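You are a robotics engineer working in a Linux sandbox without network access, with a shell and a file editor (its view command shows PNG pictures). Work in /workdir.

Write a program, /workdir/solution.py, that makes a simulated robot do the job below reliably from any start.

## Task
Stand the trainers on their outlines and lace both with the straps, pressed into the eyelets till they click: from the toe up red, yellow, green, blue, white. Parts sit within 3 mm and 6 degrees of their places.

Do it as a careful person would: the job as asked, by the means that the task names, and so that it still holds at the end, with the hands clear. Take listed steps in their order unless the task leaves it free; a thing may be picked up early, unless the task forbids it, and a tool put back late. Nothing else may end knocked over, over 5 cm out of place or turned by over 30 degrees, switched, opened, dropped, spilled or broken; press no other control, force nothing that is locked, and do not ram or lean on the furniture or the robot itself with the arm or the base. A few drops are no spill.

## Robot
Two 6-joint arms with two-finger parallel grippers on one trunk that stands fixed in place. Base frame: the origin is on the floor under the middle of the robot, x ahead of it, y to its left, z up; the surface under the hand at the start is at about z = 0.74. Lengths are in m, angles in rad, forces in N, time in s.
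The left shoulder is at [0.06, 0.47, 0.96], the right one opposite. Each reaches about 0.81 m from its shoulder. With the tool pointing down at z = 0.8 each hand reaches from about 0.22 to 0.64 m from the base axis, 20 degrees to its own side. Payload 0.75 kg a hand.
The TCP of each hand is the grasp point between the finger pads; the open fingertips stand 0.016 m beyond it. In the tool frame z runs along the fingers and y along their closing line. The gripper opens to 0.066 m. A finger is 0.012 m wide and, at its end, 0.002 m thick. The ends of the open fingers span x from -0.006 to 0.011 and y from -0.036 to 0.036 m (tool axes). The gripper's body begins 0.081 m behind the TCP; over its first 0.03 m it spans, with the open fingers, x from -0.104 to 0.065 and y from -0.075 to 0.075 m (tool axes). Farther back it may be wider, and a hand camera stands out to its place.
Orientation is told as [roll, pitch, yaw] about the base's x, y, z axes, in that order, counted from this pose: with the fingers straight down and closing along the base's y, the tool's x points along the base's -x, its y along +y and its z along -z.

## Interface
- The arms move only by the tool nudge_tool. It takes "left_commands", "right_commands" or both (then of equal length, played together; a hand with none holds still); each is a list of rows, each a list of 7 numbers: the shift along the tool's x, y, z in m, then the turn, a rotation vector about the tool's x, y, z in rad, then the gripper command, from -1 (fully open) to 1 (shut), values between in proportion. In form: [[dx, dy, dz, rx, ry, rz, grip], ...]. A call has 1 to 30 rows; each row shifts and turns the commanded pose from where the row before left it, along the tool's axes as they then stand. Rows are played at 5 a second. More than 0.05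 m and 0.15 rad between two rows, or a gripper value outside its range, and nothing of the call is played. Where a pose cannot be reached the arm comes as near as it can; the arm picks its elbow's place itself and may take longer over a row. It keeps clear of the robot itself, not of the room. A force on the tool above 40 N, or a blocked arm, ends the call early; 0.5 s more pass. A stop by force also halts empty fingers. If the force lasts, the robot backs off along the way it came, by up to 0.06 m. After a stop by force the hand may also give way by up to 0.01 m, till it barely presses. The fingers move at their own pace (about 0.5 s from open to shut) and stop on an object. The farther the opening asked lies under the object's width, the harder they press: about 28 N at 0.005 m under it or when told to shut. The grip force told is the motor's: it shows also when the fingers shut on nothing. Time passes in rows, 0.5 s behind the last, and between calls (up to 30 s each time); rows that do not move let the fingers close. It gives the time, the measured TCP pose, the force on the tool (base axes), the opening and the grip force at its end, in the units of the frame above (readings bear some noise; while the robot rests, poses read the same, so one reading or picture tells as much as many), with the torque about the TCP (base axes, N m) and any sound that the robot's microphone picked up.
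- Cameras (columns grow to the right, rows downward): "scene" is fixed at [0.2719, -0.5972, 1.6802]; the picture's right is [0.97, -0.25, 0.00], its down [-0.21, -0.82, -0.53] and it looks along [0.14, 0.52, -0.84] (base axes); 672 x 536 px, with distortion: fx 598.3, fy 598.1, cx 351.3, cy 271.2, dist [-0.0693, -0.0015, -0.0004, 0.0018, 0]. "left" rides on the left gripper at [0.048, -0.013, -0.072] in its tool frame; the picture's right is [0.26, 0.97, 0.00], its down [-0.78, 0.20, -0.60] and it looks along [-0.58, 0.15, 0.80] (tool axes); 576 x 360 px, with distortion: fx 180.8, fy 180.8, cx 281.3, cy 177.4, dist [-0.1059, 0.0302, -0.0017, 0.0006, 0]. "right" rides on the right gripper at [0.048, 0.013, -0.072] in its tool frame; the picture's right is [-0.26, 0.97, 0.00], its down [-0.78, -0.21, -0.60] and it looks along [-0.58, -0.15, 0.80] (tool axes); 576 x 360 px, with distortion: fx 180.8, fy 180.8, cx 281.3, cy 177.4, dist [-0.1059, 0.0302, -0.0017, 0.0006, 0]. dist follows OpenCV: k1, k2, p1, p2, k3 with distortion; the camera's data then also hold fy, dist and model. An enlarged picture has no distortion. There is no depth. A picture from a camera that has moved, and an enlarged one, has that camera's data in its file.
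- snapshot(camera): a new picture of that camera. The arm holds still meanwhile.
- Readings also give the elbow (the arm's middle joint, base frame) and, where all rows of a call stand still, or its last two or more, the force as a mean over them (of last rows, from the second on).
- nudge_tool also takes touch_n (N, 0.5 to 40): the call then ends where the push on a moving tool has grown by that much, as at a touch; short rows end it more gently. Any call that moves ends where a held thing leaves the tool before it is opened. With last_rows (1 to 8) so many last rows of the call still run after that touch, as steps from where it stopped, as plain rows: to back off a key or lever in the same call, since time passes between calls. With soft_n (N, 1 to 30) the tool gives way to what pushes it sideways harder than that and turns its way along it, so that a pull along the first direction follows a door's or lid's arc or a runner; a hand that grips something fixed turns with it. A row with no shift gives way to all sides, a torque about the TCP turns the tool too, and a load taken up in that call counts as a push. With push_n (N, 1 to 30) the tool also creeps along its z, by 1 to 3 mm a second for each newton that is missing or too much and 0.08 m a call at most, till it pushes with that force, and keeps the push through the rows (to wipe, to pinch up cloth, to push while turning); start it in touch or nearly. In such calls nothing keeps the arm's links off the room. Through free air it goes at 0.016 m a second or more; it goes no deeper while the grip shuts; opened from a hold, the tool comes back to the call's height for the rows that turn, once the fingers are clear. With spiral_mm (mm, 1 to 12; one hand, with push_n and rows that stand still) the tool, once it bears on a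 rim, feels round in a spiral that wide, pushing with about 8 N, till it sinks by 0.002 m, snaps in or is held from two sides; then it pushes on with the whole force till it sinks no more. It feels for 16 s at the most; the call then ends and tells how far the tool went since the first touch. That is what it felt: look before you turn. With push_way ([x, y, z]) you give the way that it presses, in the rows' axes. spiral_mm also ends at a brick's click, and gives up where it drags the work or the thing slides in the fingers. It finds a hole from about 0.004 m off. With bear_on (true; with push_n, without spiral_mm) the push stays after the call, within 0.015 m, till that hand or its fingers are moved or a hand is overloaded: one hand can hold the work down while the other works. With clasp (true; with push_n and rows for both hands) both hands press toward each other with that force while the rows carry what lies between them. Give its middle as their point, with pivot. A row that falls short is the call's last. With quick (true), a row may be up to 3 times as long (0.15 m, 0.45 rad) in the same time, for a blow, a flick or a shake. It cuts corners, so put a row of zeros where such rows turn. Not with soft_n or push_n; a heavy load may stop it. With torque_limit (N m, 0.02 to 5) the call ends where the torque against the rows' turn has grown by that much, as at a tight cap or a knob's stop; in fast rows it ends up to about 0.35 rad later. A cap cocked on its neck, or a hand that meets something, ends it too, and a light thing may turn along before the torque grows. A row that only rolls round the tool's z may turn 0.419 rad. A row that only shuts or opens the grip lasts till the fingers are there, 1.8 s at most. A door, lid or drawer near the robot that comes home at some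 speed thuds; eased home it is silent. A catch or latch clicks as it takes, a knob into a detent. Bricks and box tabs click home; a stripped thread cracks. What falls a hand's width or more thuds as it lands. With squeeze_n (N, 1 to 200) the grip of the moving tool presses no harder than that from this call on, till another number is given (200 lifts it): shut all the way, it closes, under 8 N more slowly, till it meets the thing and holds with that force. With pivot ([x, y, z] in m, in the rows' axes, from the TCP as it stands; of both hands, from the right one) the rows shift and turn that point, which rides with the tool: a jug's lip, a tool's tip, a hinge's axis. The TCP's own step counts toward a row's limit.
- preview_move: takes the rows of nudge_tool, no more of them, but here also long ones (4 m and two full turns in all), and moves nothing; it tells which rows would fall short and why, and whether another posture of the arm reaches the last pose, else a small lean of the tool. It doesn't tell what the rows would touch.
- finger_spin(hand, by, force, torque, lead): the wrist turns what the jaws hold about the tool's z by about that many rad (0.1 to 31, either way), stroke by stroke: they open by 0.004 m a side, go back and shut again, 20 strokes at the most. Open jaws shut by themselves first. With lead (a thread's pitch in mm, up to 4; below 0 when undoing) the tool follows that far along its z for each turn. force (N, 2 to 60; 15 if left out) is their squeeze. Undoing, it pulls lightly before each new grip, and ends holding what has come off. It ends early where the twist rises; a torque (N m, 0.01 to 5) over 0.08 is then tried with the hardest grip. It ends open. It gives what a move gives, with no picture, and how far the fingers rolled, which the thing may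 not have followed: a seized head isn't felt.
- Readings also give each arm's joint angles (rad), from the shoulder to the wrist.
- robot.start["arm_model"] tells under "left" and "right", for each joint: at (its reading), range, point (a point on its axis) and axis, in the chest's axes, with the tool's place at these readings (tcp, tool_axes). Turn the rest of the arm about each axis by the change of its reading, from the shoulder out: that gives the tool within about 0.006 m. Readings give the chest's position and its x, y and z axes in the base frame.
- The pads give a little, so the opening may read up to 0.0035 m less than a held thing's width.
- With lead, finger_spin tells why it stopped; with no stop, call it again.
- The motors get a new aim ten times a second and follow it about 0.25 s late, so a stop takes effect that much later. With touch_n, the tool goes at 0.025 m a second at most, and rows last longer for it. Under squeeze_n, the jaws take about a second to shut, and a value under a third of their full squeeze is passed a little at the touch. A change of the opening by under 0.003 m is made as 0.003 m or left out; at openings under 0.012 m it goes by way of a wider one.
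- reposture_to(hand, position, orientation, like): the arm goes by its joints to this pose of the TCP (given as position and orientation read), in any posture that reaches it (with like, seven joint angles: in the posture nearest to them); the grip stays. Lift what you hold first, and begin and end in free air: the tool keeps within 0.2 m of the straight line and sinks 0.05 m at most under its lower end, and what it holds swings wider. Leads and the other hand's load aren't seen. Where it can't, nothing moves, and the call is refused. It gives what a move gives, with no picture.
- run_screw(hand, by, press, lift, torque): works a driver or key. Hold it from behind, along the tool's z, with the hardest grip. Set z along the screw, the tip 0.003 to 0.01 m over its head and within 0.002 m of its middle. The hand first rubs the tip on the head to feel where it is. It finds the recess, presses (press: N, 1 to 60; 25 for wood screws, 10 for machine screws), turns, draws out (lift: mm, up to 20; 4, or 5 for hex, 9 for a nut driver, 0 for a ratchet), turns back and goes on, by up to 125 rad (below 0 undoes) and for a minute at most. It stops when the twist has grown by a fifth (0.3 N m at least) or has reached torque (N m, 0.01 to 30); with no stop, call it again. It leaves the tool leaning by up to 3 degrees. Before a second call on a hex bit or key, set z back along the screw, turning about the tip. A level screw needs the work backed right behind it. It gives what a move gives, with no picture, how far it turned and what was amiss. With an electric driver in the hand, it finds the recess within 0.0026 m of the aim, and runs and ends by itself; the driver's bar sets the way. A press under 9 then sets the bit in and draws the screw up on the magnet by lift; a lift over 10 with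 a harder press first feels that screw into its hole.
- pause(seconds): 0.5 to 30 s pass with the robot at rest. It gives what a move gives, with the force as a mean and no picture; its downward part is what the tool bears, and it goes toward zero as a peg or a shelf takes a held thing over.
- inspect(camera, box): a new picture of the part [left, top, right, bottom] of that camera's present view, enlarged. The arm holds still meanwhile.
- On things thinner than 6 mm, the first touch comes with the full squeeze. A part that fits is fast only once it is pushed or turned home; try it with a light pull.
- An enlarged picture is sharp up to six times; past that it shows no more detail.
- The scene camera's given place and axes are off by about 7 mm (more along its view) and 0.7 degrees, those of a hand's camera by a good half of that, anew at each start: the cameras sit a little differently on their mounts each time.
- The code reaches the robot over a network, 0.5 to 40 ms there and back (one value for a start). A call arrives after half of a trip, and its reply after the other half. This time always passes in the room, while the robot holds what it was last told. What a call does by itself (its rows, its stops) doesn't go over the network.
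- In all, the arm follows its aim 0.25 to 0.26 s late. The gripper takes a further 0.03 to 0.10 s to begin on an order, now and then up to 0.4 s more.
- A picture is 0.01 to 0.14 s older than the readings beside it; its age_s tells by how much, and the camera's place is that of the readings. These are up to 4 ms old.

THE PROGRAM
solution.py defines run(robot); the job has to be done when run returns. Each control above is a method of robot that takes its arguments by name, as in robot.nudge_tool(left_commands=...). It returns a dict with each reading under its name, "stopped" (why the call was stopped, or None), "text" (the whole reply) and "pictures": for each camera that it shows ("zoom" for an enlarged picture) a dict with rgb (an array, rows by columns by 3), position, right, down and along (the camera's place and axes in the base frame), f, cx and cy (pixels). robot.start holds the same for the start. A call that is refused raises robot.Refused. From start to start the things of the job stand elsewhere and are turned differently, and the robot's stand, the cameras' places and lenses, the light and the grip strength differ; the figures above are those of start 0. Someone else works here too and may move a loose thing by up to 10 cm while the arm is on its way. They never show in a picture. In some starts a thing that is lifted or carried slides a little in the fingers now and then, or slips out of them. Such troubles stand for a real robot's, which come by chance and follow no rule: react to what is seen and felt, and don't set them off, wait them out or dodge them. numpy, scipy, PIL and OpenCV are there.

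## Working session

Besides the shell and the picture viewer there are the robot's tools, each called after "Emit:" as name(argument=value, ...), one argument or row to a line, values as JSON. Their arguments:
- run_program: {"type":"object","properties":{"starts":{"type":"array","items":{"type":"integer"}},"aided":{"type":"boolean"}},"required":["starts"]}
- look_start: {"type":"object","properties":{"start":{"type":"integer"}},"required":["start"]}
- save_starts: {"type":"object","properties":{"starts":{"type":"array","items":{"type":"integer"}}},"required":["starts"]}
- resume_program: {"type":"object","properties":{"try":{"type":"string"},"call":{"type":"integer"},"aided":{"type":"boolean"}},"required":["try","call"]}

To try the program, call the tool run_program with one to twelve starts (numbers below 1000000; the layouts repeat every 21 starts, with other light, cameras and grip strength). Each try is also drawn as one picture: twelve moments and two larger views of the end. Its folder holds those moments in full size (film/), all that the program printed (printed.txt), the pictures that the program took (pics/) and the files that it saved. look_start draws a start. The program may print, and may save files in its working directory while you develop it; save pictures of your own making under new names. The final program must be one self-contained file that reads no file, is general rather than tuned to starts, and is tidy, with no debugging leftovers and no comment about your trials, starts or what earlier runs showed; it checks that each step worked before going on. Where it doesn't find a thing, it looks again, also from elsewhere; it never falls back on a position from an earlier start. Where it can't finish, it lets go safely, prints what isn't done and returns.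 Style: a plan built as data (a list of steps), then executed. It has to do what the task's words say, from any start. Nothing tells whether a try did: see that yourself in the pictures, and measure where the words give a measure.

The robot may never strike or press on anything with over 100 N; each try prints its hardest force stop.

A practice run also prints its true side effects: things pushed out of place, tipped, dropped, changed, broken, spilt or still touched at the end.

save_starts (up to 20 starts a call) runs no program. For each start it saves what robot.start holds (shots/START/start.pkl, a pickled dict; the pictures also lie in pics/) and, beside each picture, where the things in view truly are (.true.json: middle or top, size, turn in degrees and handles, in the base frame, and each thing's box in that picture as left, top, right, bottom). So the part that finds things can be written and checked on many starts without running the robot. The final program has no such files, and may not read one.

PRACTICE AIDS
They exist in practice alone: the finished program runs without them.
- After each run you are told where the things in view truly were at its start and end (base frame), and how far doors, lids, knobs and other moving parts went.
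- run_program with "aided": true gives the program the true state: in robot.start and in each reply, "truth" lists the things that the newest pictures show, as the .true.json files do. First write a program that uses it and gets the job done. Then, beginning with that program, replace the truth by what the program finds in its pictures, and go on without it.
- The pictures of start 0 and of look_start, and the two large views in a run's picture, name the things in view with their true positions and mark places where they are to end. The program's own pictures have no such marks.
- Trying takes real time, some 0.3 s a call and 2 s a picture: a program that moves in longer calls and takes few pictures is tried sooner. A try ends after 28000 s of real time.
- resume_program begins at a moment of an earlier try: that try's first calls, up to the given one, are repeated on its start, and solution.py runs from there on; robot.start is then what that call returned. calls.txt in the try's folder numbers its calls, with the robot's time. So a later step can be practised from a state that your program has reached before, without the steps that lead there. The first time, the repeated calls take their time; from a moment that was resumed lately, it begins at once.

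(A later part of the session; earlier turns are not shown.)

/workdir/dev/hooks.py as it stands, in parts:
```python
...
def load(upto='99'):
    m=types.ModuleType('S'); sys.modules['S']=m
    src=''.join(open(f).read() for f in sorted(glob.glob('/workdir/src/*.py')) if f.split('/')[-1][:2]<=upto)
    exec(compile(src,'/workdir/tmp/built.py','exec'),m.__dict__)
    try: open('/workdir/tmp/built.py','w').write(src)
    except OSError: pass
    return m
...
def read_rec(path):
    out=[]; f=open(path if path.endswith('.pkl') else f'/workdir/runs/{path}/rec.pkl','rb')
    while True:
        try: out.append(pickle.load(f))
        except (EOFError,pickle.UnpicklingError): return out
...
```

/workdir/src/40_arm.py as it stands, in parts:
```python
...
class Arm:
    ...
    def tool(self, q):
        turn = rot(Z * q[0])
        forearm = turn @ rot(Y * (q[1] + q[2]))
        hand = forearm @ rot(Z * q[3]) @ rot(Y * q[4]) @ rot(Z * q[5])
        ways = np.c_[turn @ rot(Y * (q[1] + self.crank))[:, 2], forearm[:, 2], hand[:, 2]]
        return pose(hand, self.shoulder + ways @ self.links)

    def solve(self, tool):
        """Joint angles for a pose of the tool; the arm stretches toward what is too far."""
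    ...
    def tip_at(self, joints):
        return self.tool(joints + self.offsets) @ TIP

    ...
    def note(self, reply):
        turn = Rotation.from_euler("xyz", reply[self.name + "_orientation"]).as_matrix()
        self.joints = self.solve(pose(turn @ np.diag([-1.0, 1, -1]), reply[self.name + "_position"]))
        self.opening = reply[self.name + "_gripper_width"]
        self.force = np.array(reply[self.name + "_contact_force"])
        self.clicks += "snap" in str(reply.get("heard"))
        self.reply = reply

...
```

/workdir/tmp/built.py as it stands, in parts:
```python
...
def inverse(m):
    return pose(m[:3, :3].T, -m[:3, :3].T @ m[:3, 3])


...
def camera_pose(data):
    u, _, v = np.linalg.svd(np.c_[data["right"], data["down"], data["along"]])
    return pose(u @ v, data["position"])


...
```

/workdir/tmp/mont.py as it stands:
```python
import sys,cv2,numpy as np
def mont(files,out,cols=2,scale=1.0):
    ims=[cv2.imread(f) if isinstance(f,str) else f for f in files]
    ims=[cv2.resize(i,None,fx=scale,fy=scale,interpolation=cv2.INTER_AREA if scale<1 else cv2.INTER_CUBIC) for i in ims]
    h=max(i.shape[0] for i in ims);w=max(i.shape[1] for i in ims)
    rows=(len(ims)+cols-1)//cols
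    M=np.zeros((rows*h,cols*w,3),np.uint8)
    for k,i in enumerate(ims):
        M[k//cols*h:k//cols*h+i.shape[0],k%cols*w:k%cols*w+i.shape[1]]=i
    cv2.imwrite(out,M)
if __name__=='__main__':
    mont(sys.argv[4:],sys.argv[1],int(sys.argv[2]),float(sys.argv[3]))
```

```bash
cd /workdir/runs; cat > ../tmp/log.sh <<'EOF'
#!/bin/bash
# log.sh run from to : lines between checkpoints
grep -v '^$' /workdir/runs/$1/printed.txt | sed -n "/checkpoint $2 /,/checkpoint $3 /p" | sed 's/  */ /g; s/\[ /[/g; s/ \]/]/g; s/the force on the tool passed its limit at 40 N (the readings/40N/' | cut -c1-${4:-200}
EOF
cat > ../tmp/sum.sh <<'EOF'
#!/bin/bash
for r in "$@"; do echo "## $r"; grep -v '^$' /workdir/runs/$r/printed.txt | grep -E 'FAILED|False|stopped|None$|thud|RSS|Error|resuming' | grep -v 'press None\|find_fingers' | sed 's/  */ /g; s/\[ /[/g; s/ \]/]/g; s/the force on the tool passed its limit at 40 N (the readings/40N/' | cut -c1-130; done
EOF
chmod +x ../tmp/*.sh; ../tmp/sum.sh 019_start{0,1,2,3}
```

```text
## 019_start0
93s note left stopped in row 2 (left hand): 40N F [-3.3 2.7 -0.4]
94s note left stopped in row 2 (left hand): 40N F [-1.2 0.5 -1.3]
166s track False sup 0.03/5 [-1.5 0.2 -23.1] [0.1 -0.4 0.2]
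166s take False w21.4
232s is_seated False [-0.2 1.1 0.4] [-3. 0.9 0.4] sup 0.17/42
STEP FAILED 5 the red strap of the right trainer did not click in
247s note right stopped in row 4 (right hand): the force on the tool passed its limit at 40 N (the reading F [-34.2 -6.2 -7.4]
290s choose_grasp FAILED the yellow strap of the right trainer is out of reach
STEP FAILED 7 the yellow strap of the right trainer is out of reach
501s thread False [0. -2.1 23.] [1.9 -0.2 -0.5] F[0. -2.3 -9.5]
STEP FAILED 10 the blue strap of the left trainer did not click in
560s take False w0.0
747s thread False [1.5 1.5 21.7] [3.9 0.2 0.4] F[2.8 2.7 -9.1]
STEP FAILED 12 the white strap of the left trainer did not click in
803s is_seated False [0.4 -5.1 -0.9] [11.7 -1.1 4.2] sup 0.48/126
STEP FAILED 13 the white strap of the right trainer did not click in
RSS MB 420 cpu 100.713553
## 019_start1
89s note left stopped in row 3 (left hand): 40N F [3.6 -4.5 -1.3]
91s note left stopped in row 2 (left hand): 40N F [0.2 -0.9 -1.4]
92s note left stopped in row 3 (left hand): 40N F [3.3 -5.1 0.5]
163s take False w0.0
182s take False w0.0
205s take False w0.0
218s seek_near False nofit 
232s seek_near False nofit 
233s seek_near False nofit 
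234s seek_near False nofit 
235s seek_near False nofit 
236s seek_near False nofit 
241s seek_near False nofit 
243s seek_near False nofit 
245s seek_near False nofit 
249s seek_near False nofit 
STEP FAILED 5 the red strap of the right trainer was not found
290s is_seated False [0.4 -0.1 0.2] [-7.2 0.1 -0.7] sup 0.62/158
STEP FAILED 6 the yellow strap of the left trainer did not click in
298s seek_near False nofit 
306s seek_near False nofit 
310s seek_near False nofit 
ValueError: negative dimensions are not allowed
## 019_start2
188s track False sup 0.00/0 [-0.6 1.2 -43.3] [-0.4 0.1 0.2]
188s take False w26.2
267s is_seated False [-0.8 0. 0.2] [-7.6 0. 0.1] sup 0.65/164
STEP FAILED 6 the yellow strap of the left trainer did not click in
571s is_seated False [-0.3 -0.7 0.4] [2.3 0.9 2.4] sup 0.35/93
STEP FAILED 12 the white strap of the left trainer did not click in
591s take False w21.0
665s is_seated False [0.3 -0.5 0.4] [4.1 -0.6 -1.5] sup 0.39/103
STEP FAILED 13 the white strap of the right trainer did not click in
RSS MB 408 cpu 77.902413
## 019_start3
91s note left stopped in row 3 (left hand): 40N F [-7. 8. -3.4]
92s note left stopped in row 2 (left hand): 40N F [-2.5 3. -0.8]
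94s note left stopped in row 3 (left hand): 40N F [-3.8 4. -1.1]
96s note left stopped in row 3 (left hand): 40N F [-12. 13.5 -2.4]
98s carry_to False z-6 [-5.1 6.8 24.4] [0.8 0.9 -0.] grip [1. 3.3 16.5] [-6.3 -4.4 -1.8]
194s take False w26.9
248s take False w26.9
260s take False w25.8
301s track False sup 0.12/38 [-1. -4.3 -43.3] [0.8 -0.4 -0.2]
301s take False w25.8
642s is_seated False [-0.5 -0.7 0.1] [-1.8 1.6 1.5] sup 0.32/88
STEP FAILED 12 the white strap of the left trainer did not click in
664s track False sup 0.30/53 [0.5 -0.6 -10.4] [0.2 0.3 0.2]
664s take False w26.9
772s thread False [0.2 -0.7 11.5] [-1.7 -0. 0.4] F[11.7 -18. -9.8]
STEP FAILED 13 the white strap of the right trainer did not click in
RSS MB 459 cpu 97.186273
```

```bash
cd /workdir/runs; for s in 0 1 3; do ../tmp/log.sh 019_start$s 2 3 130 | tail -n +4; done; ../tmp/log.sh 019_start2 2 3 130 | tail -n +4
```

```text
84s take True w0.0173 27.6N [-0.3 0.6 -0.6] [0. -0.2 0.2]
86s carry_to True z7 [-4.1 1.3 -7.] [0.2 0.5 -0.3] grip [-0.9 0.3 -0.7] [0. 0.2 0.3]
88s carry_to True z52 [-1.3 -1. -0.9] [-0.1 0.4 -0.2] grip [-0.9 0.3 -0.7] [-0. 0.2 0.3]
90s carry_to True z52 [-0.1 2.7 -3.3] [0.3 0.1 0.2] grip [-0.9 0.4 -0.7] [-0.1 0.1 0.2]
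92s carry_to True z44 [-2.2 2.9 -7.6] [0.9 0.6 0.4] grip [-0.9 0.3 -0.7] [-0.1 0. 0.2]
93s note left stopped in row 2 (left hand): 40N F [-3.3 2.7 -0.4]
93s carry_to True z38 [-3.2 1.3 -3.5] [0.4 0.6 0.2] grip [-0.9 0.4 -0.7] [-0.1 0. 0.2]
94s note left stopped in row 2 (left hand): 40N F [-1.2 0.5 -1.3]
94s carry_to True z33 [0.8 2.8 -2.9] [0.5 -0.3 -0.] grip [-0.9 0.4 -0.7] [-0.1 -0.1 0.2]
96s carry_to True z28 [3.4 1.2 3.4] [0.1 -0.6 -0.2] grip [-0.9 0.4 -0.7] [-0.1 -0.1 0.1]
98s carry_to True z-6 [3.6 0.5 5.7] [0.1 -1.9 0.9] grip [-0.8 0.3 -0.5] [-0.1 0.9 0.8]
103s find [0.6 -1. -2.] [-0.1 -0.3 -0.3]
== checkpoint 3 call 96 t 109.5
80s take True w0.0171 33.0N [-0.9 0.4 0.] [-0.7 -0.2 -0.2]
82s carry_to True z8 [-4.4 -0.3 -10.] [-0.4 0.7 -0.3] grip [-1.3 0.4 -0.6] [-1.2 0.2 0.]
84s carry_to True z52 [-2. 0.7 -1.7] [-0.1 0.3 -0.4] grip [-1.3 0.4 -0.7] [-1.3 0.1 -0.]
86s carry_to True z52 [-4.8 -9. 0.9] [-5.1 1.7 -2.4] grip [-1.6 0.8 -1.7] [-7.1 -1.8 0.2]
88s carry_to True z44 [1.3 0.2 -0.3] [0.2 -0.3 -0.] grip [-1.6 0.8 -1.7] [-7.2 -1.9 0.1]
89s note left stopped in row 3 (left hand): 40N F [3.6 -4.5 -1.3]
89s carry_to True z38 [-0.6 2.6 -3.5] [0.5 0.4 0.1] grip [-1.6 0.8 -1.7] [-7.2 -1.9 0.1]
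91s note left stopped in row 2 (left hand): 40N F [0.2 -0.9 -1.4]
91s carry_to True z33 [0.4 2.4 -0.2] [0.5 0.1 0.1] grip [-1.6 0.8 -1.7] [-7.2 -2. 0.1]
92s note left stopped in row 3 (left hand): 40N F [3.3 -5.1 0.5]
92s carry_to True z28 [-0.3 4.5 0.8] [0.7 0.2 0.2] grip [-1.7 0.8 -1.7] [-7.3 -2. 0.1]
95s carry_to True z-6 [3.8 -3.3 10.4] [-8.5 0.1 -1.1] grip [-2.2 0.8 -2.9] [-16.9 -3.8 3.1]
100s find [-0.2 2.2 -1.6] [-0.2 0. -0.6]
== checkpoint 3 call 94 t 106.2
84s take True w0.0172 33.0N [-1.2 0.6 -0.1] [-0.5 -0.3 -0.4]
85s carry_to True z5 [-7.7 -3.8 -8.8] [-2.7 2.2 -2.] grip [-1.6 0.7 -0.6] [-4. -1.2 -0.4]
87s carry_to True z51 [-2.2 0.4 -0.7] [-0.3 0.8 -0.2] grip [-1.6 0.7 -0.7] [-4.4 -1.6 -0.6]
90s carry_to True z52 [-2.1 0.6 -3.] [0.3 0.7 -0.4] grip [-1.7 0.8 -0.7] [-4.8 -2.2 -0.8]
91s note left stopped in row 3 (left hand): 40N F [-7. 8. -3.4]
91s carry_to True z44 [-1.9 1.6 -3.1] [0.4 0.7 0.3] grip [-1.6 0.9 -0.8] [-4.9 -2.3 -0.8]
92s note left stopped in row 2 (left hand): 40N F [-2.5 3. -0.8]
92s carry_to True z38 [-0.2 3.5 -1.9] [0.7 0.3 0.2] grip [-1.7 0.9 -0.8] [-4.9 -2.4 -0.9]
94s note left stopped in row 3 (left hand): 40N F [-3.8 4. -1.1]
94s carry_to True z33 [-0.8 2.3 -1.1] [0.4 0.5 0.3] grip [-1.7 0.9 -0.8] [-5. -2.7 -1.]
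96s note left stopped in row 3 (left hand): 40N F [-12. 13.5 -2.4]
96s carry_to True z28 [-5.1 6.8 -9.6] [0.8 0.9 -0.] grip [-1.7 0.9 -0.9] [-5.8 -2.8 -1.]
98s carry_to False z-6 [-5.1 6.8 24.4] [0.8 0.9 -0.] grip [1. 3.3 16.5] [-6.3 -4.4 -1.8]
103s find [-1.2 3.8 -2.2] [-0.1 -0.1 -0.4]
== checkpoint 3 call 99 t 109.2
81s take True w0.0174 24.5N [0.4 0.6 -0.9] [-0.2 -0.4 -0.]
82s carry_to True z5 [-4.7 0.4 -10.6] [-0.1 0.5 0.1] grip [0.4 0.4 -0.6] [-0.4 0.3 0.2]
84s carry_to True z51 [-1.9 1.3 -2.] [0.4 0.6 0.1] grip [0.4 0.4 -0.5] [-0.4 0.2 0.2]
87s carry_to True z52 [-1.3 2.4 -3.7] [0.6 0.6 0.2] grip [0.4 0.5 -0.6] [-0.6 -0.2 -0.1]
88s carry_to True z44 [0.9 -0.1 2.3] [0. -0.3 0.1] grip [0.4 0.5 -0.6] [-0.6 -0.3 -0.1]
92s carry_to True z-6 [2.1 0.6 3.3] [-0.3 -0.2 -0.1] grip [0.3 0.5 -0.7] [-0.8 -0.8 -0.3]
97s find [0.7 1.1 -2.5] [-0. -0.2 -0.3]
== checkpoint 3 call 90 t 103.1
```

```bash
cd /workdir; python - <<'EOF'
import json
t=json.load(open('shots/0/pics/000_scene.true.json'))
print(type(t), t.keys() if isinstance(t,dict) else len(t))
L=t if isinstance(t,list) else [v for v in t.values() if isinstance(v,list)][0]
for e in L:
    if 'strap' not in e.get('name','') : print(json.dumps(e)[:420])
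EOF
ls start0 start0/pics runs/019_start2 | grep -v '^o[0-9]'
```

```text
<class 'dict'> dict_keys(['time_s', 'things'])
{"name": "washed left trainer", "centre": [0.566, -0.241, 0.801], "size": [0.112, 0.305, 0.122], "yaw": 89.0, "tilt": 0, "foot_top_z": [0.74, 0.862], "box": [375, 301, 564, 401]}
{"name": "washed right trainer", "centre": [0.59, 0.174, 0.801], "size": [0.112, 0.305, 0.122], "yaw": 87.0, "tilt": 0, "foot_top_z": [0.74, 0.862], "box": [335, 123, 484, 209]}
{"name": "tongue of the washed left trainer", "centre": [0.568, -0.243, 0.828], "handles": [[0.614, -0.244, 0.858]], "moves": "turns", "axis": [-0.01, -1.0, 0.0], "pivot": [0.517, -0.243, 0.804], "now": -0.0, "shut_open": [0.0, 50.0], "box": [441, 321, 508, 363]}
{"name": "tongue of the washed right trainer", "centre": [0.592, 0.175, 0.828], "handles": [[0.638, 0.173, 0.858]], "moves": "turns", "axis": [-0.06, -1.0, 0.0], "pivot": [0.542, 0.179, 0.804], "now": -0.0, "shut_open": [0.0, 50.0], "box": [385, 136, 437, 169]}
{"name": "pleated air filter", "centre": [0.435, -0.53, 0.75], "size": [0.056, 0.042, 0.02], "yaw": -90.0, "tilt": 0, "foot_top_z": [0.74, 0.76], "box": [425, 534, 461, 560]}
{"name": "cartridge cap", "centre": [0.6, -0.457, 0.753], "size": [0.042, 0.042, 0.027], "yaw": -90.0, "tilt": 0, "foot_top_z": [0.74, 0.767], "box": [516, 463, 547, 495]}
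{"name": "filter grille", "centre": [0.518, -0.53, 0.747], "size": [0.065, 0.051, 0.015], "yaw": -90.0, "tilt": 0, "foot_top_z": [0.74, 0.755], "box": [474, 516, 523, 560]}
runs/019_start2:
calls.txt
ck01_call14_t11.50.pkl
ck02_call54_t57.10.pkl
ck03_call90_t103.10.pkl
ck04_call100_t106.70.pkl
ck05_call129_t140.60.pkl
ck06_call184_t229.50.pkl
ck07_call215_t268.50.pkl
ck08_call245_t307.80.pkl
ck09_call276_t348.10.pkl
ck10_call304_t384.20.pkl
ck11_call351_t452.30.pkl
ck12_call403_t529.50.pkl
ck13_call435_t572.50.pkl
ck14_call499_t665.90.pkl
film
film.png
moves.pkl
pics
printed.txt
rec.pkl
scene001.pkl
scene044.pkl
scene223.pkl
solution.py

start0:
pics

start0/pics:
000_left.json
000_left.png
000_right.json
000_right.png
000_scene.json
000_scene.png
```

View /workdir/start0/pics/000_scene.png

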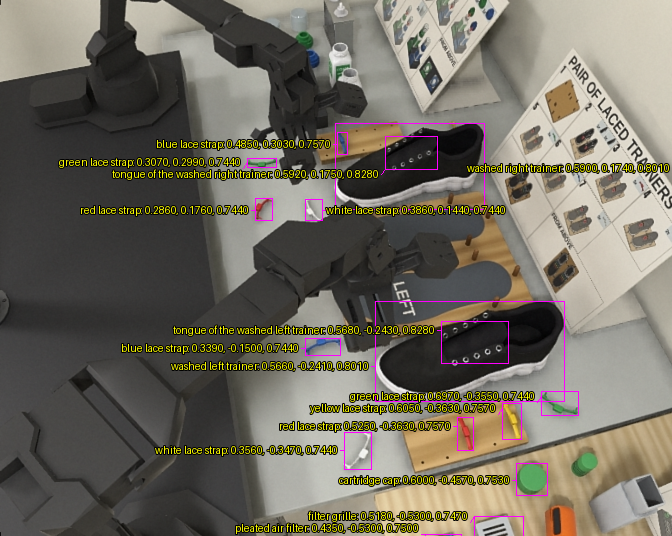

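```bash
cd /workdir/runs/019_start2; ls o*outline* ; python ../../tmp/mont.py ../../tmp/a.png 2 1.0 $(ls o*outline* | head -4)
```

```text
o002_016s_outline.jpg
o003_019s_outline.jpg
o004_022s_outline.jpg
o005_024s_outline.jpg
o024_062s_outline.jpg
o025_065s_outline.jpg
o026_068s_outline.jpg
o027_070s_outline.jpg
```

View /workdir/tmp/a.png

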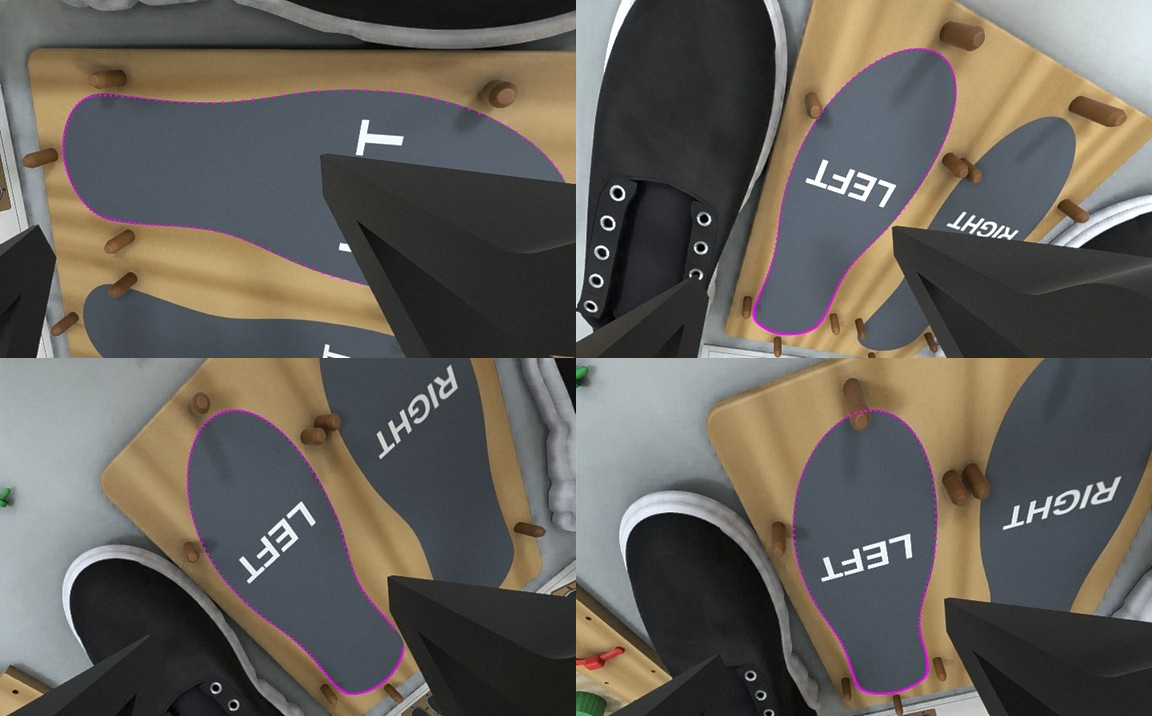

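```bash
cd /workdir/runs; ../tmp/log.sh 019_start1 5 6 150 | head -32; grep learn_off 019_start1/printed.txt; grep find_fing 019_start1/printed.txt; ../tmp/log.sh 019_start0 5 6 170 | tail -22
```

```text
== checkpoint 5 call 136 t 143.7
149s scene_hints red strap of the right trainer [[(0.339), (0.255)], [(0.344), (0.216)]]
153s seek_near True sup 0.96/154 [0.343 0.259 0.744] yaw-57 up[-0.84 -0.55 0.]
153s choose_grasp L-ends slant60 lean0 flip1 askew0 trouble 0.00
157s track True sup 0.98/261 [9.9 5.3 -51.6] [-0.1 0.9 -0.3]
158s track True sup 0.97/265 [9.5 5.1 -51.] [-0.1 0.7 -0.]
159s track True sup 0.97/271 [9.6 4.8 -49.9] [-0.2 0.8 0.1]
160s track True sup 0.96/270 [9.5 4.5 -49.7] [-0.1 0.8 0.2]
163s take False w0.0
171s seek_near True sup 0.94/152 [0.343 0.26 0.744] yaw-57 up[-0.84 -0.55 -0.01]
171s choose_grasp L-ends slant66 lean0 flip1 askew0 trouble 0.00
176s track True sup 0.96/270 [-14.7 -45.9 -71.9] [3.8 -4.8 6.9]
178s track True sup 0.97/276 [-10.8 -3.9 -32.1] [-1.5 -5.7 6.7]
179s track True sup 0.99/290 [-12. -2.7 -30.4] [-1.4 -4.2 8.8]
180s track True sup 0.94/274 [-4.4 -9. -18.5] [0.4 -3.7 8.3]
182s take False w0.0
191s seek_near True sup 0.94/189 [0.343 0.258 0.743] yaw-57 up[-0.84 -0.55 0.01]
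191s choose_grasp L-ends slant54 lean0 flip1 askew0 trouble 0.00
196s track True sup 0.96/284 [-1.1 -68.5 -73.2] [4.4 -9.6 11.4]
197s track True sup 0.97/309 [-4.8 -92.8 -59.] [7.3 -10.7 12.5]
199s track True sup 0.98/251 [-16.1 -135. -65.7] [11. -16.1 17.7]
200s track True sup 0.97/244 [-17.4 -136.9 -64.5] [11.1 -16.5 17.8]
205s take False w0.0
218s seek_near False nofit 
227s scene_hints red strap of the right trainer [[(0.339), (0.255)], [(0.344), (0.216)]]
232s seek_near False nofit 
233s seek_near False nofit 
234s seek_near False nofit 
235s seek_near False nofit 
236s seek_near False nofit 
241s seek_near False nofit 
243s seek_near False nofit 
27s learn_offsets [-0.   0.5 -1.   3.4 -1.4 -1.6] [ 0.5612 -0.0835  0.7533] 1.4 n=4
73s learn_offsets [ 0.  -0.1 -0.3 -3.7  2.7  1.6] [0.5432 0.0262 0.7525] -0.2 n=4
3s find_fingers left True [ 49.  -12.4 -90.9]
3s find_fingers right True [ 49.   15.2 -88. ]
182s track True sup 0.94/163 [-1.1 -0.2 -9.5] [0.6 -0.2 -0.1]
186s check_hold True w10.1 sup 0.92/122 [2.3 -0.3 -0.] [-0.7 2.1 -0.4]
186s take True w10.1
197s check_hold True w10.1 sup 0.92/122 [2.4 -0.7 -0.] [-0.3 2.3 -0.4]
202s put_aside True [0.372 0.236 0.744] yaw60 up[0.87 -0.49 0.01]
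202s choose_grasp L-ends slant60 lean0 flip1 askew0 trouble 0.00
208s track True sup 0.97/259 [5.1 0.8 -47.7] [1.7 -1. -1.3]
209s track True sup 0.97/263 [-1.1 -3.3 -25.1] [0.2 -0.3 0.3]
210s track True sup 0.93/254 [-1.1 -0.6 -15.4] [0.1 -0.3 0.1]
215s check_hold True w15.0 sup 0.93/278 [0.4 -0.4 -2.5] [-0.2 -1.4 0.1]
215s take True w15.0
221s measure [0.7 9.4 27.] [-0. 0.5 -0.] shoe [-0.1 -0.1 -2.5] [0. -0.2 -0.3] hold True w15.0 sup 0.87/193 [0.4 -0.3 -2.5] [0. -1.3 -0.5]
223s measure [1.2 3.5 16.4] [-0.5 0.2 -0.2] shoe [-0.2 -0.1 -2.4] [0. -0.2 -0.3] hold True w15.0 sup 0.80/198 [0.4 -0. -2.4] [-0.5 -1.2 -0.9]
224s measure [-0.6 0.8 13.4] [-1.2 0.4 -0.8] shoe [0.2 0. -2.3] [0.1 -0.2 -0.2] hold True w15.0 sup 0.82/213 [0.4 0.3 -2.3] [-1.5 -0.8 -1.5]
226s measure [-0.3 -1.1 1.5] [-2.7 -0. 0.4] shoe [-0.7 0. -2.3] [-0. -0.2 -0.3] hold True w15.0 sup 0.74/205 [0.3 0.3 -2.2] [-4. -1. -1.1]
228s note left snap F [-1.4 0.4 14.]
228s press None [0. -0.7 -1.] [-2.5 -0.2 0.6] F[-1.4 0.4 14.]
229s thread True [-0.2 -0.4 -0.8] [-2.5 -0.2 0.6] F[-5.3 7.9 1.]
231s note left pop F [-6.5 11.7 0.3]
232s is_seated False [-0.2 1.1 0.4] [-3. 0.9 0.4] sup 0.17/42
STEP FAILED 5 the red strap of the right trainer did not click in
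== checkpoint 6 call 197 t 233.4
```

```bash
cd /workdir/runs; cat > ../tmp/calls.py <<'EOF'
import sys; sys.path.insert(0,'/workdir/dev')
from hooks import *
R=read_rec(sys.argv[1]); t0,t1=float(sys.argv[2]),float(sys.argv[3]); full=len(sys.argv)>4
for i,(n,k,r) in enumerate(R):
    if n!='inspect' and t0<=r.get('t',-1)<=t1:
        a='left' if 'left_commands' in k else 'right'; rows=np.array(k.get(a+'_commands',[[0]*7]))
        print(i,r['t'],a,len(rows),(rows[:,:3].sum(0)*1e3).round(1),'g%.2f'%rows[-1,6],r[a+'_position'],'w',r[a+'_gripper_width'],r[a+'_finger_force'],'F',r[a+'_contact_force'],r.get('heard',''),r['stopped'] or '',r[a+'_joint angles'] if full else '')
        if full: print('    ',[l[:300] for l in r['text'].split('\n') if not l.startswith(('left_','right_','t:','chest'))])
EOF
python ../tmp/calls.py 019_start1 150 160 1; python ../tmp/calls.py 019_start0 225 233
```

```text
138 152.6 left 13 [-27.3 408.4 142.7] g-1.00 [0.3717, 0.2645, 0.9276] w 0.0659 0.0 F [-10.6, 8.8, -2.4]   [0.614, 0.105, 0.0, 1.899, -0.066, 1.089, -0.017]
     ["left joints allow a turn about the tool's z of: [2.967, -2.967]", 'stops so far: 3, the hardest at 40 N']
140 157.4 left 21 [-107.6  -48.    93.4] g0.22 [0.3154, 0.2251, 0.8031] w 0.0259 0.0 F [1.3, -4.2, 6.3]   [1.065, 0.36, 0.0, 2.175, -0.848, 0.773, -0.86]
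     ["left hand out of reach, approached as far as the arm can: row 20 (row 20: the arm would meet the robot's body; short by 0.01 m and 0.0 rad)", "left joints allow a turn about the tool's z of: [0.0, -3.84]", 'stops so far: 3, the hardest at 40 N']
142 158.3 left 2 [-7.9 -9.6 26.5] g0.22 [0.3153, 0.2253, 0.8026] w 0.0259 0.0 F [1.0, -4.2, 6.5]   [1.065, 0.361, 0.0, 2.176, -0.85, 0.771, -0.859]
     ["left hand out of reach, approached as far as the arm can: row 1 (row 1: the arm would meet the robot's body; short by 0.029 m and 0.017 rad)", "left joints allow a turn about the tool's z of: [0.0, -3.84]", 'stops so far: 3, the hardest at 40 N']
144 159.2 left 3 [ -5.6 -12.5  27.4] g0.22 [0.3153, 0.2262, 0.8017] w 0.0259 0.1 F [0.7, -4.7, 6.5]   [1.063, 0.361, 0.0, 2.18, -0.853, 0.766, -0.855]
     ["left hand out of reach, approached as far as the arm can: row 1 (row 1: the arm would meet the robot's body; short by 0.01 m and 0.035 rad)", "left joints allow a turn about the tool's z of: [0.0, -3.84]", 'stops so far: 3, the hardest at 40 N']
188 226.1 left 6 [11.4  2.1  8.7] g1.00 [0.5115, 0.0293, 0.8615] w 0.015 28.1 F [-11.6, 17.5, 4.6]   
190 227.2 left 2 [11.1  2.5  3.5] g1.00 [0.5113, 0.0296, 0.8607] w 0.015 28.2 F [-4.5, 9.9, 8.3]   
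191 228.2 left 2 [11.1  2.6  3.6] g1.00 [0.5113, 0.0297, 0.8598] w 0.015 27.5 F [-1.4, 0.4, 14.0] snap  
192 228.9 left 1 [-32.7  -6.9 -15.6] g1.00 [0.511, 0.0295, 0.86] w 0.015 27.6 F [-5.3, 7.9, 1.0]   
193 229.7 left 1 [-0.  -0.2 -0.4] g1.00 [0.5111, 0.0295, 0.86] w 0.015 28.0 F [-8.9, 13.0, 0.3]   
194 230.6 left 1 [0. 0. 0.] g0.27 [0.5115, 0.0292, 0.8609] w 0.0239 0.1 F [-6.5, 11.7, 0.3] pop  
195 232.2 left 5 [-10.6  -1.3 -32. ] g0.27 [0.4896, 0.0288, 0.8738] w 0.0239 0.1 F [11.5, -18.4, -9.4]   
```

```bash
cd /workdir/runs; ../tmp/log.sh 019_start0 10 11 175 | sed 's/hold True w//' | head -48
```

```text
== checkpoint 10 call 312 t 401.2
406s scene_hints blue strap of the left trainer [[(0.351), (-0.149)]]
410s seek_near True sup 0.98/175 [0.349 -0.15 0.743] yaw-176 up[-0.07 1. 0.01]
410s choose_grasp L-ends slant46 lean0 flip-1 askew0 trouble 0.09
416s track True sup 0.97/234 [0.5 7.2 -46.6] [0.3 0.3 0.1]
418s track True sup 0.98/207 [0.7 1. -20.3] [0.3 -0.3 -0.]
419s track True sup 0.97/193 [-0.5 0.3 -13.6] [0.2 -0.1 -0.2]
423s check_15.0 sup 0.98/120 [0.2 -0.6 -2.9] [0.4 -0.1 0.4]
423s take True w15.0
433s measure [1.3 12.6 31.1] [0.7 0.1 0.5] shoe [2. 2.8 -3.] [0.3 -0.4 -0.4] 15.0 sup 0.60/77 [0.2 -0.5 -2.] [1.2 0.1 0.3]
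435s measure [3. 3.5 12.2] [-0.2 1. 0.] shoe [1.7 2.7 -3.5] [0.3 -0.4 -0.4] 15.0 sup 0.60/78 [0.1 -0.4 -1.6] [0.9 0.5 0.3]
437s measure [3.2 -0.3 10.5] [-0.5 0.7 -0.3] shoe [1.7 3. -3.6] [0.3 -0.3 -0.4] 15.0 sup 0.61/80 [0.1 -0.5 -1.7] [0.5 0.7 0.1]
438s measure [1.4 -3.2 11.4] [-0.1 0.3 -0.2] shoe [1.5 3. -3.7] [0.4 -0.3 -0.4] 15.0 sup 0.56/73 [0. -0.5 -1.6] [0.6 0.8 -0.1]
439s measure [2. -2.6 11.3] [-0.6 0.2 0.1] shoe [1.4 3.1 -3.4] [0.5 -0.3 -0.4] 15.0 sup 0.56/75 [-0. -0.6 -1.4] [0. 1. 0.]
441s measure [3.5 0.9 11.] [0.2 1. -0.3] shoe [1.5 2.8 -3.5] [0.4 -0.2 -0.3] 15.0 sup 0.44/58 [-0.1 -0.1 -0.3] [0.3 2.2 -0.1]
443s measure [4.8 -1.6 6.] [1.7 2.1 -1.6] shoe [1.5 3.1 -3.4] [0.5 -0.2 -0.3] 15.0 sup 0.59/72 [-0.7 0.3 -1.2] [3. 4. -1.8]
447s measure [3. 3.7 16.7] [0.4 0.1 -0.6] shoe [1.5 3. -3.] [0.5 -0.1 -0.4] 15.0 sup 0.59/72 [-0.7 0.4 -1.2] [3.6 4. -2.2]
448s measure [3.7 0.3 14.1] [-0.3 -0. -0.2] shoe [1.6 3. -2.8] [0.4 -0.1 -0.4] 15.0 sup 0.60/74 [-0.7 0.4 -1.2] [3.7 4. -2.3]
449s measure [3. -0.4 11.4] [-0. 0.3 0.3] shoe [1.5 2.9 -3.2] [0.4 -0. -0.4] 15.0 sup 0.56/69 [-0.6 0.5 -0.9] [3.8 3.9 -2.2]
451s measure [2.6 -1.8 11.3] [-0.3 -0.2 -0.3] shoe [1.7 3.1 -2.9] [0.4 -0. -0.4] 15.0 sup 0.54/65 [-0.7 0.6 -0.9] [3.9 3.8 -2.2]
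452s measure [3.8 -1.3 8.9] [-0.1 0.1 -0.] shoe [1.3 3.2 -3.1] [0.4 0. -0.4] 15.0 sup 0.52/64 [-0.6 0.5 -0.9] [3.9 3.8 -2.2]
454s measure [4.3 -1.8 7.6] [-0.5 0.7 0.4] shoe [1.2 2.6 -2.8] [0.3 0.1 -0.5] 15.0 sup 0.54/65 [-0.7 0.7 -0.9] [4.3 4.2 -2.4]
458s measure [6.5 3.5 20.6] [-0.2 0.5 -0.1] shoe [1. 2.7 -2.9] [0.2 0.2 -0.5] 15.0 sup 0.55/67 [-0.8 0.5 -1.3] [4.3 4.6 -2.7]
460s measure [1.3 -0.5 10.7] [-0.5 0.2 -0.1] shoe [1.3 2.5 -3.4] [0.3 0.2 -0.5] 15.0 sup 0.60/72 [-0.7 0.6 -1.] [3.9 4.3 -2.5]
461s measure [2.6 -1.1 10.9] [0.2 0.2 0.1] shoe [1. 2.9 -2.7] [0.3 0.2 -0.5] 15.0 sup 0.53/66 [-0.8 0.7 -0.8] [4.2 4.2 -2.5]
462s measure [4.1 -0.5 10.6] [0. 0.2 -0.1] shoe [0.9 3.1 -2.8] [0.3 0.2 -0.4] 15.0 sup 0.52/64 [-0.8 0.6 -0.9] [4.1 4.3 -2.5]
464s measure [4.1 -1. 11.3] [-0.3 0.2 -0.1] shoe [0.8 3.2 -3.] [0.3 0.2 -0.4] 15.0 sup 0.56/68 [-0.7 0.6 -1.] [4.1 4.2 -2.5]
466s measure [4.1 -2.4 7.7] [0. 0.6 0.1] shoe [1.2 2.7 -3.] [0.3 0.3 -0.4] 15.0 sup 0.57/69 [-0.8 0.8 -0.8] [5.1 4.4 -2.8]
470s measure [3.8 1.5 18.5] [-0.4 0.1 0.3] shoe [0.7 2.8 -2.6] [0.3 0.3 -0.5] 15.0 sup 0.64/76 [-0.8 0.7 -1.2] [4.9 4.6 -2.7]
471s measure [2.4 -1.5 13.9] [-0. 0.1 -0.2] shoe [1. 3.2 -2.7] [0.3 0.3 -0.5] 15.0 sup 0.60/72 [-0.7 0.7 -1.1] [5.1 4.3 -2.7]
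473s measure [4.5 -0.6 13.2] [-0.1 0.1 -0.2] shoe [1.1 2.6 -2.9] [0.3 0.3 -0.5] 15.0 sup 0.55/67 [-0.7 0.7 -1.1] [5.2 4.5 -2.8]
474s measure [2.7 -1.2 10.] [-0.4 -0.2 0.4] shoe [0.7 3. -2.8] [0.3 0.3 -0.5] 15.0 sup 0.57/68 [-0.7 0.7 -1.] [4.9 4.1 -2.6]
475s measure [3.6 0.1 8.2] [0.2 -0.1 0.4] shoe [0.8 2.8 -2.8] [0.3 0.3 -0.4] 15.0 sup 0.54/65 [-0.7 0.7 -1.] [5.1 4. -2.5]
477s measure [3.9 -0. 7.6] [1.6 2.1 -0.8] shoe [1. 2.7 -2.8] [0.3 0.3 -0.4] 15.2 sup 0.56/66 [-0.7 1.6 0.] [7.3 6. -3.4]
481s measure [1.5 1.5 18.1] [-0.6 0.5 -0.3] shoe [0.6 3.4 -2.1] [0.2 0.4 -0.4] 15.0 sup 0.64/75 [-0.6 1.4 -0.3] [7.2 6.5 -3.3]
482s measure [4.8 -0. 13.] [2.1 -3.1 2.2] shoe [0.8 2.9 -2.5] [0.2 0.4 -0.6] 15.0 sup 0.69/79 [-0.5 1.9 0.] [9.4 3.1 -1.4]
484s measure [3.7 -0.7 12.5] [-0.9 -0.8 0.1] shoe [0.6 2.6 -2.5] [0.1 0.4 -0.7] 15.0 sup 0.76/87 [-0.5 1.8 0.1] [8.6 2.5 -1.4]
485s measure [3.8 -0.5 8.9] [0.2 0.2 0.2] shoe [0.7 2.6 -2.7] [0.1 0.4 -0.6] 15.0 sup 0.66/77 [-0.5 1.8 0.] [8.7 2.4 -1.3]
486s measure [2.7 -2. 10.7] [-0.4 0.2 -0.2] shoe [0.4 2.6 -2.9] [0.1 0.5 -0.6] 15.0 sup 0.74/85 [-0.6 1.8 -0.1] [8.7 2.5 -1.4]
488s measure [4. -2.5 7.9] [-1.2 0.1 0.6] shoe [0.6 2.2 -2.7] [0. 0.5 -0.6] 15.0 sup 0.73/83 [-0.6 1.9 0.1] [8.7 2.4 -1.3]
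492s measure [3.6 1.8 19.4] [-1.1 -0. -0.5] shoe [0.5 2.5 -2.7] [-0. 0.5 -0.7] 15.0 sup 0.75/86 [-0.6 1.7 0.] [8.1 2.5 -1.5]
494s measure [1.9 -2. 10.] [0.4 0.2 0.1] shoe [0.3 2.3 -2.7] [-0. 0.5 -0.6] 15.0 sup 0.77/88 [-0.6 1.8 -0.1] [8.7 2.7 -1.5]
495s measure [1.6 -0.7 10.4] [-0.3 0.3 -0.2] shoe [0.2 2.6 -2.8] [0.1 0.5 -0.6] 15.0 sup 0.76/87 [-0.6 1.7 -0.2] [8.7 2.9 -1.5]
496s measure [2.4 -0.2 10.9] [-0.5 0.1 -0.] shoe [0.6 2.6 -2.4] [0. 0.5 -0.6] 15.0 sup 0.74/85 [-0.6 1.7 -0.1] [8.4 2.7 -1.5]
497s measure [2. -1.5 9.6] [-0.2 0.2 -0.2] shoe [0.2 2.2 -2.6] [0. 0.5 -0.6] 15.0 sup 0.75/87 [-0.6 1.7 -0.2] [8.7 2.9 -1.5]
499s measure [1.9 -2.1 8.] [1.7 -0.1 -0.5] shoe [0.6 2.5 -2.5] [-0. 0.5 -0.6] 15.0 sup 0.81/90 [-0.6 2.3 -0.1] [11.4 2.9 -1.7]
501s thread False [0. -2.1 23.] [1.9 -0.2 -0.5] F[0. -2.3 -9.5]
STEP FAILED 10 the blue strap of the left trainer did not click in
```

```bash
cd /workdir/runs; python - <<'EOF'
import sys; sys.path.insert(0,'/workdir/dev')
from hooks import *
for s in (0,1,2,3):
    R=read_rec(f'019_start{s}')
    for i,(n,k,r) in enumerate(R):
        if n!='inspect':
            L=[l[:200] for l in r['text'].split('\n') if not l.startswith(('left_','right_','t:','chest','stops so','heard')) and 'joints allow' not in l and 'stopped in row' not in l and l.strip()]
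            if L and i and not (s==1 and r['t']>160): print(s,i,r['t'],L)
M=pickle.load(open('019_start0/moves.pkl','rb'))
k=[i for i,m in enumerate(M) if m[0]=='right' and abs(m[7]-.015)<3e-4]
print(len(M))
EOF
python ../tmp/calls.py 019_start0 433 455 | cut -c1-150
```

```text
1 140 157.4 ["left hand out of reach, approached as far as the arm can: row 20 (row 20: the arm would meet the robot's body; short by 0.01 m and 0.0 rad)"]
1 142 158.3 ["left hand out of reach, approached as far as the arm can: row 1 (row 1: the arm would meet the robot's body; short by 0.029 m and 0.017 rad)"]
1 144 159.2 ["left hand out of reach, approached as far as the arm can: row 1 (row 1: the arm would meet the robot's body; short by 0.01 m and 0.035 rad)"]
310
329 435.1 right 6 [-0.3 -3.9 15.7] g1.00 [0.5625, -0.1016, 0.8917] w 0.015 27.8 F [-14.7, -15.7, 0.7]   
331 436.6 right 3 [ 2.  -0.4  3.8] g1.00 [0.5663, -0.1013, 0.8901] w 0.015 28.2 F [-15.9, -14.8, 2.0]   
333 437.9 right 2 [ 17.2   0.1 -15.7] g1.00 [0.5691, -0.1036, 0.8907] w 0.015 27.2 F [15.7, 18.6, -4.9]   
335 439.2 right 2 [-1.3 -2.7 -1.2] g1.00 [0.5687, -0.1029, 0.8906] w 0.015 27.7 F [18.6, 18.0, -5.3]   
337 440.6 right 2 [-19.3   0.2  14.2] g1.00 [0.566, -0.1014, 0.8892] w 0.015 28.0 F [-14.0, -15.1, 1.4]   
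339 442.8 right 6 [-9.9  6.1 14.5] g1.00 [0.5691, -0.1, 0.8849] w 0.015 28.2 F [0.0, 4.6, 11.0]   
341 443.9 right 1 [ 16.9  -6.6 -15.3] g1.00 [0.569, -0.0999, 0.8849] w 0.015 28.0 F [3.2, 2.5, -1.7]   
342 445.5 right 5 [ 23.5  -2.7 -20.5] g1.00 [0.5679, -0.1008, 0.8965] w 0.015 27.9 F [0.7, -0.2, -8.6]   
343 446.6 right 3 [-8.5  6.4  2. ] g1.00 [0.5633, -0.1029, 0.8954] w 0.015 28.1 F [16.1, 18.1, -4.8]   
345 448.1 right 3 [-17.7   2.6  21.4] g1.00 [0.5668, -0.1025, 0.893] w 0.015 28.0 F [-9.8, -9.4, 3.1]   
347 449.4 right 2 [-1.9  0.7  2.3] g1.00 [0.5676, -0.103, 0.8897] w 0.015 28.5 F [-13.1, -11.2, 3.1]   
349 450.8 right 2 [-1.3 -0.9 -0.4] g1.00 [0.5688, -0.1038, 0.8898] w 0.015 28.3 F [-9.1, -10.5, 3.7]   
351 452.1 right 2 [-2.  -3.6 -0.7] g1.00 [0.5685, -0.1024, 0.8876] w 0.015 28.2 F [-13.8, -15.9, 2.6]   
353 454.2 right 5 [-11.4   5.3   9. ] g1.00 [0.5693, -0.1017, 0.8861] w 0.015 27.5 F [-12.2, -10.4, 9.9]   
```

```bash
cd /workdir/runs; python - <<'EOF'
import sys; sys.path.insert(0,'/workdir/dev')
from hooks import *
np.set_printoptions(precision=1,suppress=True,linewidth=220)
S=load()
M=pickle.load(open('019_start0/moves.pkl','rb'))
c,k=pickle.load(open(glob.glob('019_start0/ck10*')[0],'rb')); a=c.arms['right']
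n=0
for i,m in enumerate(M):
    if m[0]!='right': continue
    p=a.tool(m[3])[:3,3]
    if np.linalg.norm(p-[.567,-.102,.89])<.012 and m[3][5]*0==0:
        prev=M[i-1][3]
        print(i,len(m[1]),'want',(m[1][-1]-prev)*1e3,'err',(m[3]-m[1][-1])*1e3,'lag0',m[4][:,0]*1e3,'lag1',m[4][:,1]*1e3, (a.tip_at(m[3])-a.tip_at(m[1][-1]))[:3,3]*1e3)
        n+=1
        if n==1: print(m[3].round(2).tolist())
        if n>16: break
EOF
```

```text
114 2 want [ -4.6  28.5 -47.3  28.6  14.4 -20.4] err [ 1.5  2.   0.3 -4.6 -0.2 -2.3] lag0 [  0.3 -13.3  -3.8   1.2  -1.3  -4.1] lag1 [ 2.8 19.2  7.1  2.   4.1  2.2] [-0.3  0.7 -0.8]
[0.85, 0.71, 1.37, -1.21, 0.77, 1.69]
140 5 want [ -5.9  50.6 -37.9 -32.5  -6.9  33.5] err [ 1.   8.3  4.9 -6.  -4.2  5.2] lag0 [  3.1 -18.1   1.3   4.7   0.1  -1.1] lag1 [ 2.4 22.1  5.8  3.1  3.6  3.5] [-0.9 -0.2 -6.3]
141 2 want [ -9.3   6.5 -14.9  13.8  -9.3  -9.3] err [ 2.4  4.2 -2.1  0.6  5.5 -1.5] lag0 [  2.3 -20.8   1.9   4.6  -1.5  -0.6] lag1 [ 2.5 21.5  5.5  3.1  3.9  3.2] [-1.   0.3 -2.1]
142 1 want [ -5.5  -3.9   1.   13.9 -10.6 -10.7] err [-5.3 -0.6  2.3  0.9 -5.1 -4.5] lag0 [  3.7 -20.5   1.1   4.4  -0.5   0.3] lag1 [ 2.3 21.2  4.9  3.   3.7  2.8] [ 1.7 -2.  -0.4]
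143 1 want [ 4.3 -1.1  4.1 -4.4 -2.5  8.4] err [-4.8 -0.9 -1.   8.3 -4.1 -8.1] lag0 [  6.  -20.    1.3   2.6   0.4   1.8] lag1 [ 4.4 21.   5.1  4.1  3.5  3.6] [ 1.4 -1.1  0.2]
144 1 want [ 2.2  1.1 -3.2  9.8  4.5 -4.7] err [ 1.4 -1.   3.1  3.5 -0.3  4.1] lag0 [  5.6 -18.1   0.5   2.1   0.5   1.1] lag1 [ 4.  22.2  5.7  3.8  3.6  4.1] [-1.4  0.4 -0.9]
145 5 want [ -6.2  13.7  21.2 -34.2 -41.7  46.9] err [ 4.2 -5.9 -9.  -8.1  8.8 -0.6] lag0 [  5.6 -18.1   0.5   2.1   0.5   1.1] lag1 [ 4.  22.2  5.7  3.8  3.6  4.1] [1.  2.2 7.7]
146 1 want [0. 0. 0. 0. 0. 0.] err [ 0.3 -0.9  2.7 -4.2 -2.7  2.8] lag0 [  5.6 -18.1   0.5   2.1   0.5   1.1] lag1 [ 4.  22.2  5.7  3.8  3.6  4.1] [-0.1  0.1  0. ]
147 4 want [  0.  -23.3 -13.9  33.   23.7 -43.8] err [ 0.6  2.7  9.6 -9.8 -4.7 15.4] lag0 [  5.6 -18.1   0.5   2.1   0.5   1.1] lag1 [ 4.  22.2  5.7  3.8  3.6  4.1] [-1.  -1.  -4.3]
148 2 want [ -3.  -37.7  91.4 -90.8 -85.3 100.2] err [ 1.6  0.8  1.2 -2.1  2.4  5.3] lag0 [  4.8 -18.6   0.4   2.3   0.3   0.6] lag1 [ 4.3 22.4  5.6  3.7  3.7  3.8] [-0.7 -0.  -0.8]
149 2 want [ -7.   14.3  -6.9 -20.6 -16.5   8.6] err [ 3.2 -5.   5.3 -5.2  1.8 10.7] lag0 [  3.7 -15.7  -1.2   3.2   0.   -1.3] lag1 [ 4.7 23.9  6.4  3.2  3.8  2.9] [-1.5  0.4  1.5]
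150 1 want [-3.6  5.8 -3.7  2.  -4.7 -7. ] err [ 0.8 -0.2  3.  -0.2 -0.7 -4.5] lag0 [  3.5 -15.6  -2.    3.2   0.1  -0.6] lag1 [ 4.8 23.9  6.7  3.2  3.8  2.4] [-0.8  0.  -1.1]
151 1 want [ 0.1  3.4 -4.5 -4.3  3.2  9.1] err [ -0.1  -1.1   4.  -11.9  -0.4  16.4] lag0 [  3.5 -14.9  -3.1   5.1   0.2  -2.7] lag1 [ 4.8 24.1  7.1  2.2  3.8  1.5] [ 0.3 -0.9  0.2]
152 1 want [  0.6   2.4  -4.2   6.2   0.1 -12.9] err [ 0.5  3.2 -0.7  0.8 -0.7  1.7] lag0 [  3.3 -17.   -2.9   5.    0.2  -2.9] lag1 [ 4.6 23.6  7.1  2.2  3.8  1.6] [-0.3  0.4 -1.8]
153 4 want [  0.2  15.9   7.3 -29.9 -11.4  36. ] err [  0.8 -11.6  -4.    4.9   4.5 -23.5] lag0 [  3.3 -17.   -2.9   5.    0.2  -2.9] lag1 [ 4.6 23.6  7.1  2.2  3.8  1.6] [0.8 1.  8.4]
154 1 want [0. 0. 0. 0. 0. 0.] err [ 0.4  0.6 -1.3  3.3  1.4 -9.7] lag0 [  3.3 -17.   -2.9   5.    0.2  -2.9] lag1 [ 4.6 23.6  7.1  2.2  3.8  1.6] [-0.2  0.2 -0.2]
156 2 want [  2.5  -3.5  27.  -20.5 -11.6  49.1] err [  6.    0.1 -11.2  11.4   9.1 -12.2] lag0 [  0.9 -17.1  -0.1   3.7  -1.2  -1.9] lag1 [ 3.7 23.6  8.8  2.9  4.6  2.2] [-1.2  3.5  3. ]
```

```bash
cd /workdir/runs; python - <<'EOF'
import sys; sys.path.insert(0,'/workdir/dev')
from hooks import *
np.set_printoptions(precision=1,suppress=True,linewidth=220)
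S=load()
c,k=pickle.load(open(glob.glob('019_start0/ck10*')[0],'rb')); a=c.arms['right']
R=read_rec('019_start0')
for i in list(range(327,356)):
    n,k,r=R[i]
    if n=='inspect' and R[i-1][0]=='nudge_tool':
        a.note(R[i-1][2]); d=r['pictures']['zoom']
        q=a.solve(S.camera_pose(d)@S.inverse(a.told_mount))
        print(i,R[i-1][2]['t'],(q-a.joints)*1e3,(a.tip_at(q)-a.tip)[:3,3]*1e3,d.get('age_s'), np.array(R[i-1][2]['right_joint angles'])[[0,1,3,4,5,6]]*1e3-a.joints*1e3)
print({k:v for k,v in d.items() if k!='rgb'})
EOF
```

```text
328 432.7 [  3.7  12.8 -24.9   3.6  13.4  -7.2] [1.6 3.3 0.8] 0.096 [ 1.2  1.7 -2.5 -1.2  1.7  0.3]
330 435.1 [  3.7  11.4 -23.    4.9  12.   -8.4] [1.2 3.3 0.7] 0.108 [ 1.2  0.8 -1.5 -0.6  0.8 -0.4]
332 436.6 [  3.5  11.6 -21.7   2.   10.2  -5.1] [1.4 3.2 0.5] 0.077 [ 1.1 -0.9  1.5 -3.  -0.3  1.5]
334 437.9 [  3.7  11.7 -22.9   4.   11.2  -7.2] [1.3 3.3 0.6] 0.081 [ 0.8 -0.3  0.3  0.2 -0.6 -0.3]
336 439.2 [  4.   10.  -19.1   0.3   9.4  -3.8] [1.1 3.1 0.7] 0.1 [-0.7 -0.3  2.1 -3.7 -1.   3.5]
338 440.6 [  3.4  10.2 -19.9   2.4   9.5  -5.8] [1.2 3.  0.6] 0.084 [-0.3 -1.4  2.2 -2.  -2.1  0.1]
340 442.8 [  3.9   8.9 -17.9   1.9   8.3  -5.4] [0.9 3.2 0.8] 0.09 [-0.4 -1.2  4.  -2.7 -2.2  2.8]
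344 446.6 [  3.9  10.6 -21.9   6.1  12.6  -8.8] [1.4 3.1 1. ] 0.088 [ 0.2  0.3 -1.  -0.8  1.4 -0.1]
346 448.1 [  3.6   9.6 -19.5   5.3   9.5  -8.8] [1.3 3.2 0.8] 0.079 [ 1.1 -1.   0.6 -1.1 -1.  -0.4]
348 449.4 [  3.7  10.1 -20.2   4.9  10.5  -7.6] [1.4 3.1 0.8] 0.094 [-0.1  0.3 -0.8 -0.9  1.5  0.2]
350 450.8 [  3.5  11.2 -22.5   7.4   9.5 -11.3] [1.7 3.6 0.8] 0.085 [-0.1 -0.1 -0.3 -0.8 -1.3 -0.4]
352 452.1 [  4.4  11.  -21.3   5.1  11.   -7.6] [1.3 3.5 0.6] 0.09 [ 0.8 -0.7 -0.4 -2.7  0.3  1.8]
354 454.2 [  3.9   9.5 -19.9   7.    9.9 -10.4] [1.2 3.3 0.9] 0.079 [-0.1 -1.   1.3 -0.7 -0.8  0.4]
{'position': array([ 0.5, -0.1,  1. ]), 'right': array([-0.2, -1. , -0.2]), 'down': array([-1. ,  0.2, -0.2]), 'along': array([ 0.2,  0.2, -0.9]), 'f': 806.7, 'cx': 238.1, 'cy': 281.9, 'age_s': 0.079}
```

```bash
cd /workdir/runs/019_start0; python ../../tmp/mont.py ../../tmp/a.png 3 0.75 $(ls o*_43[3-7]s* o*_44[39]s* | head -9)
```

```text
(no output)
```

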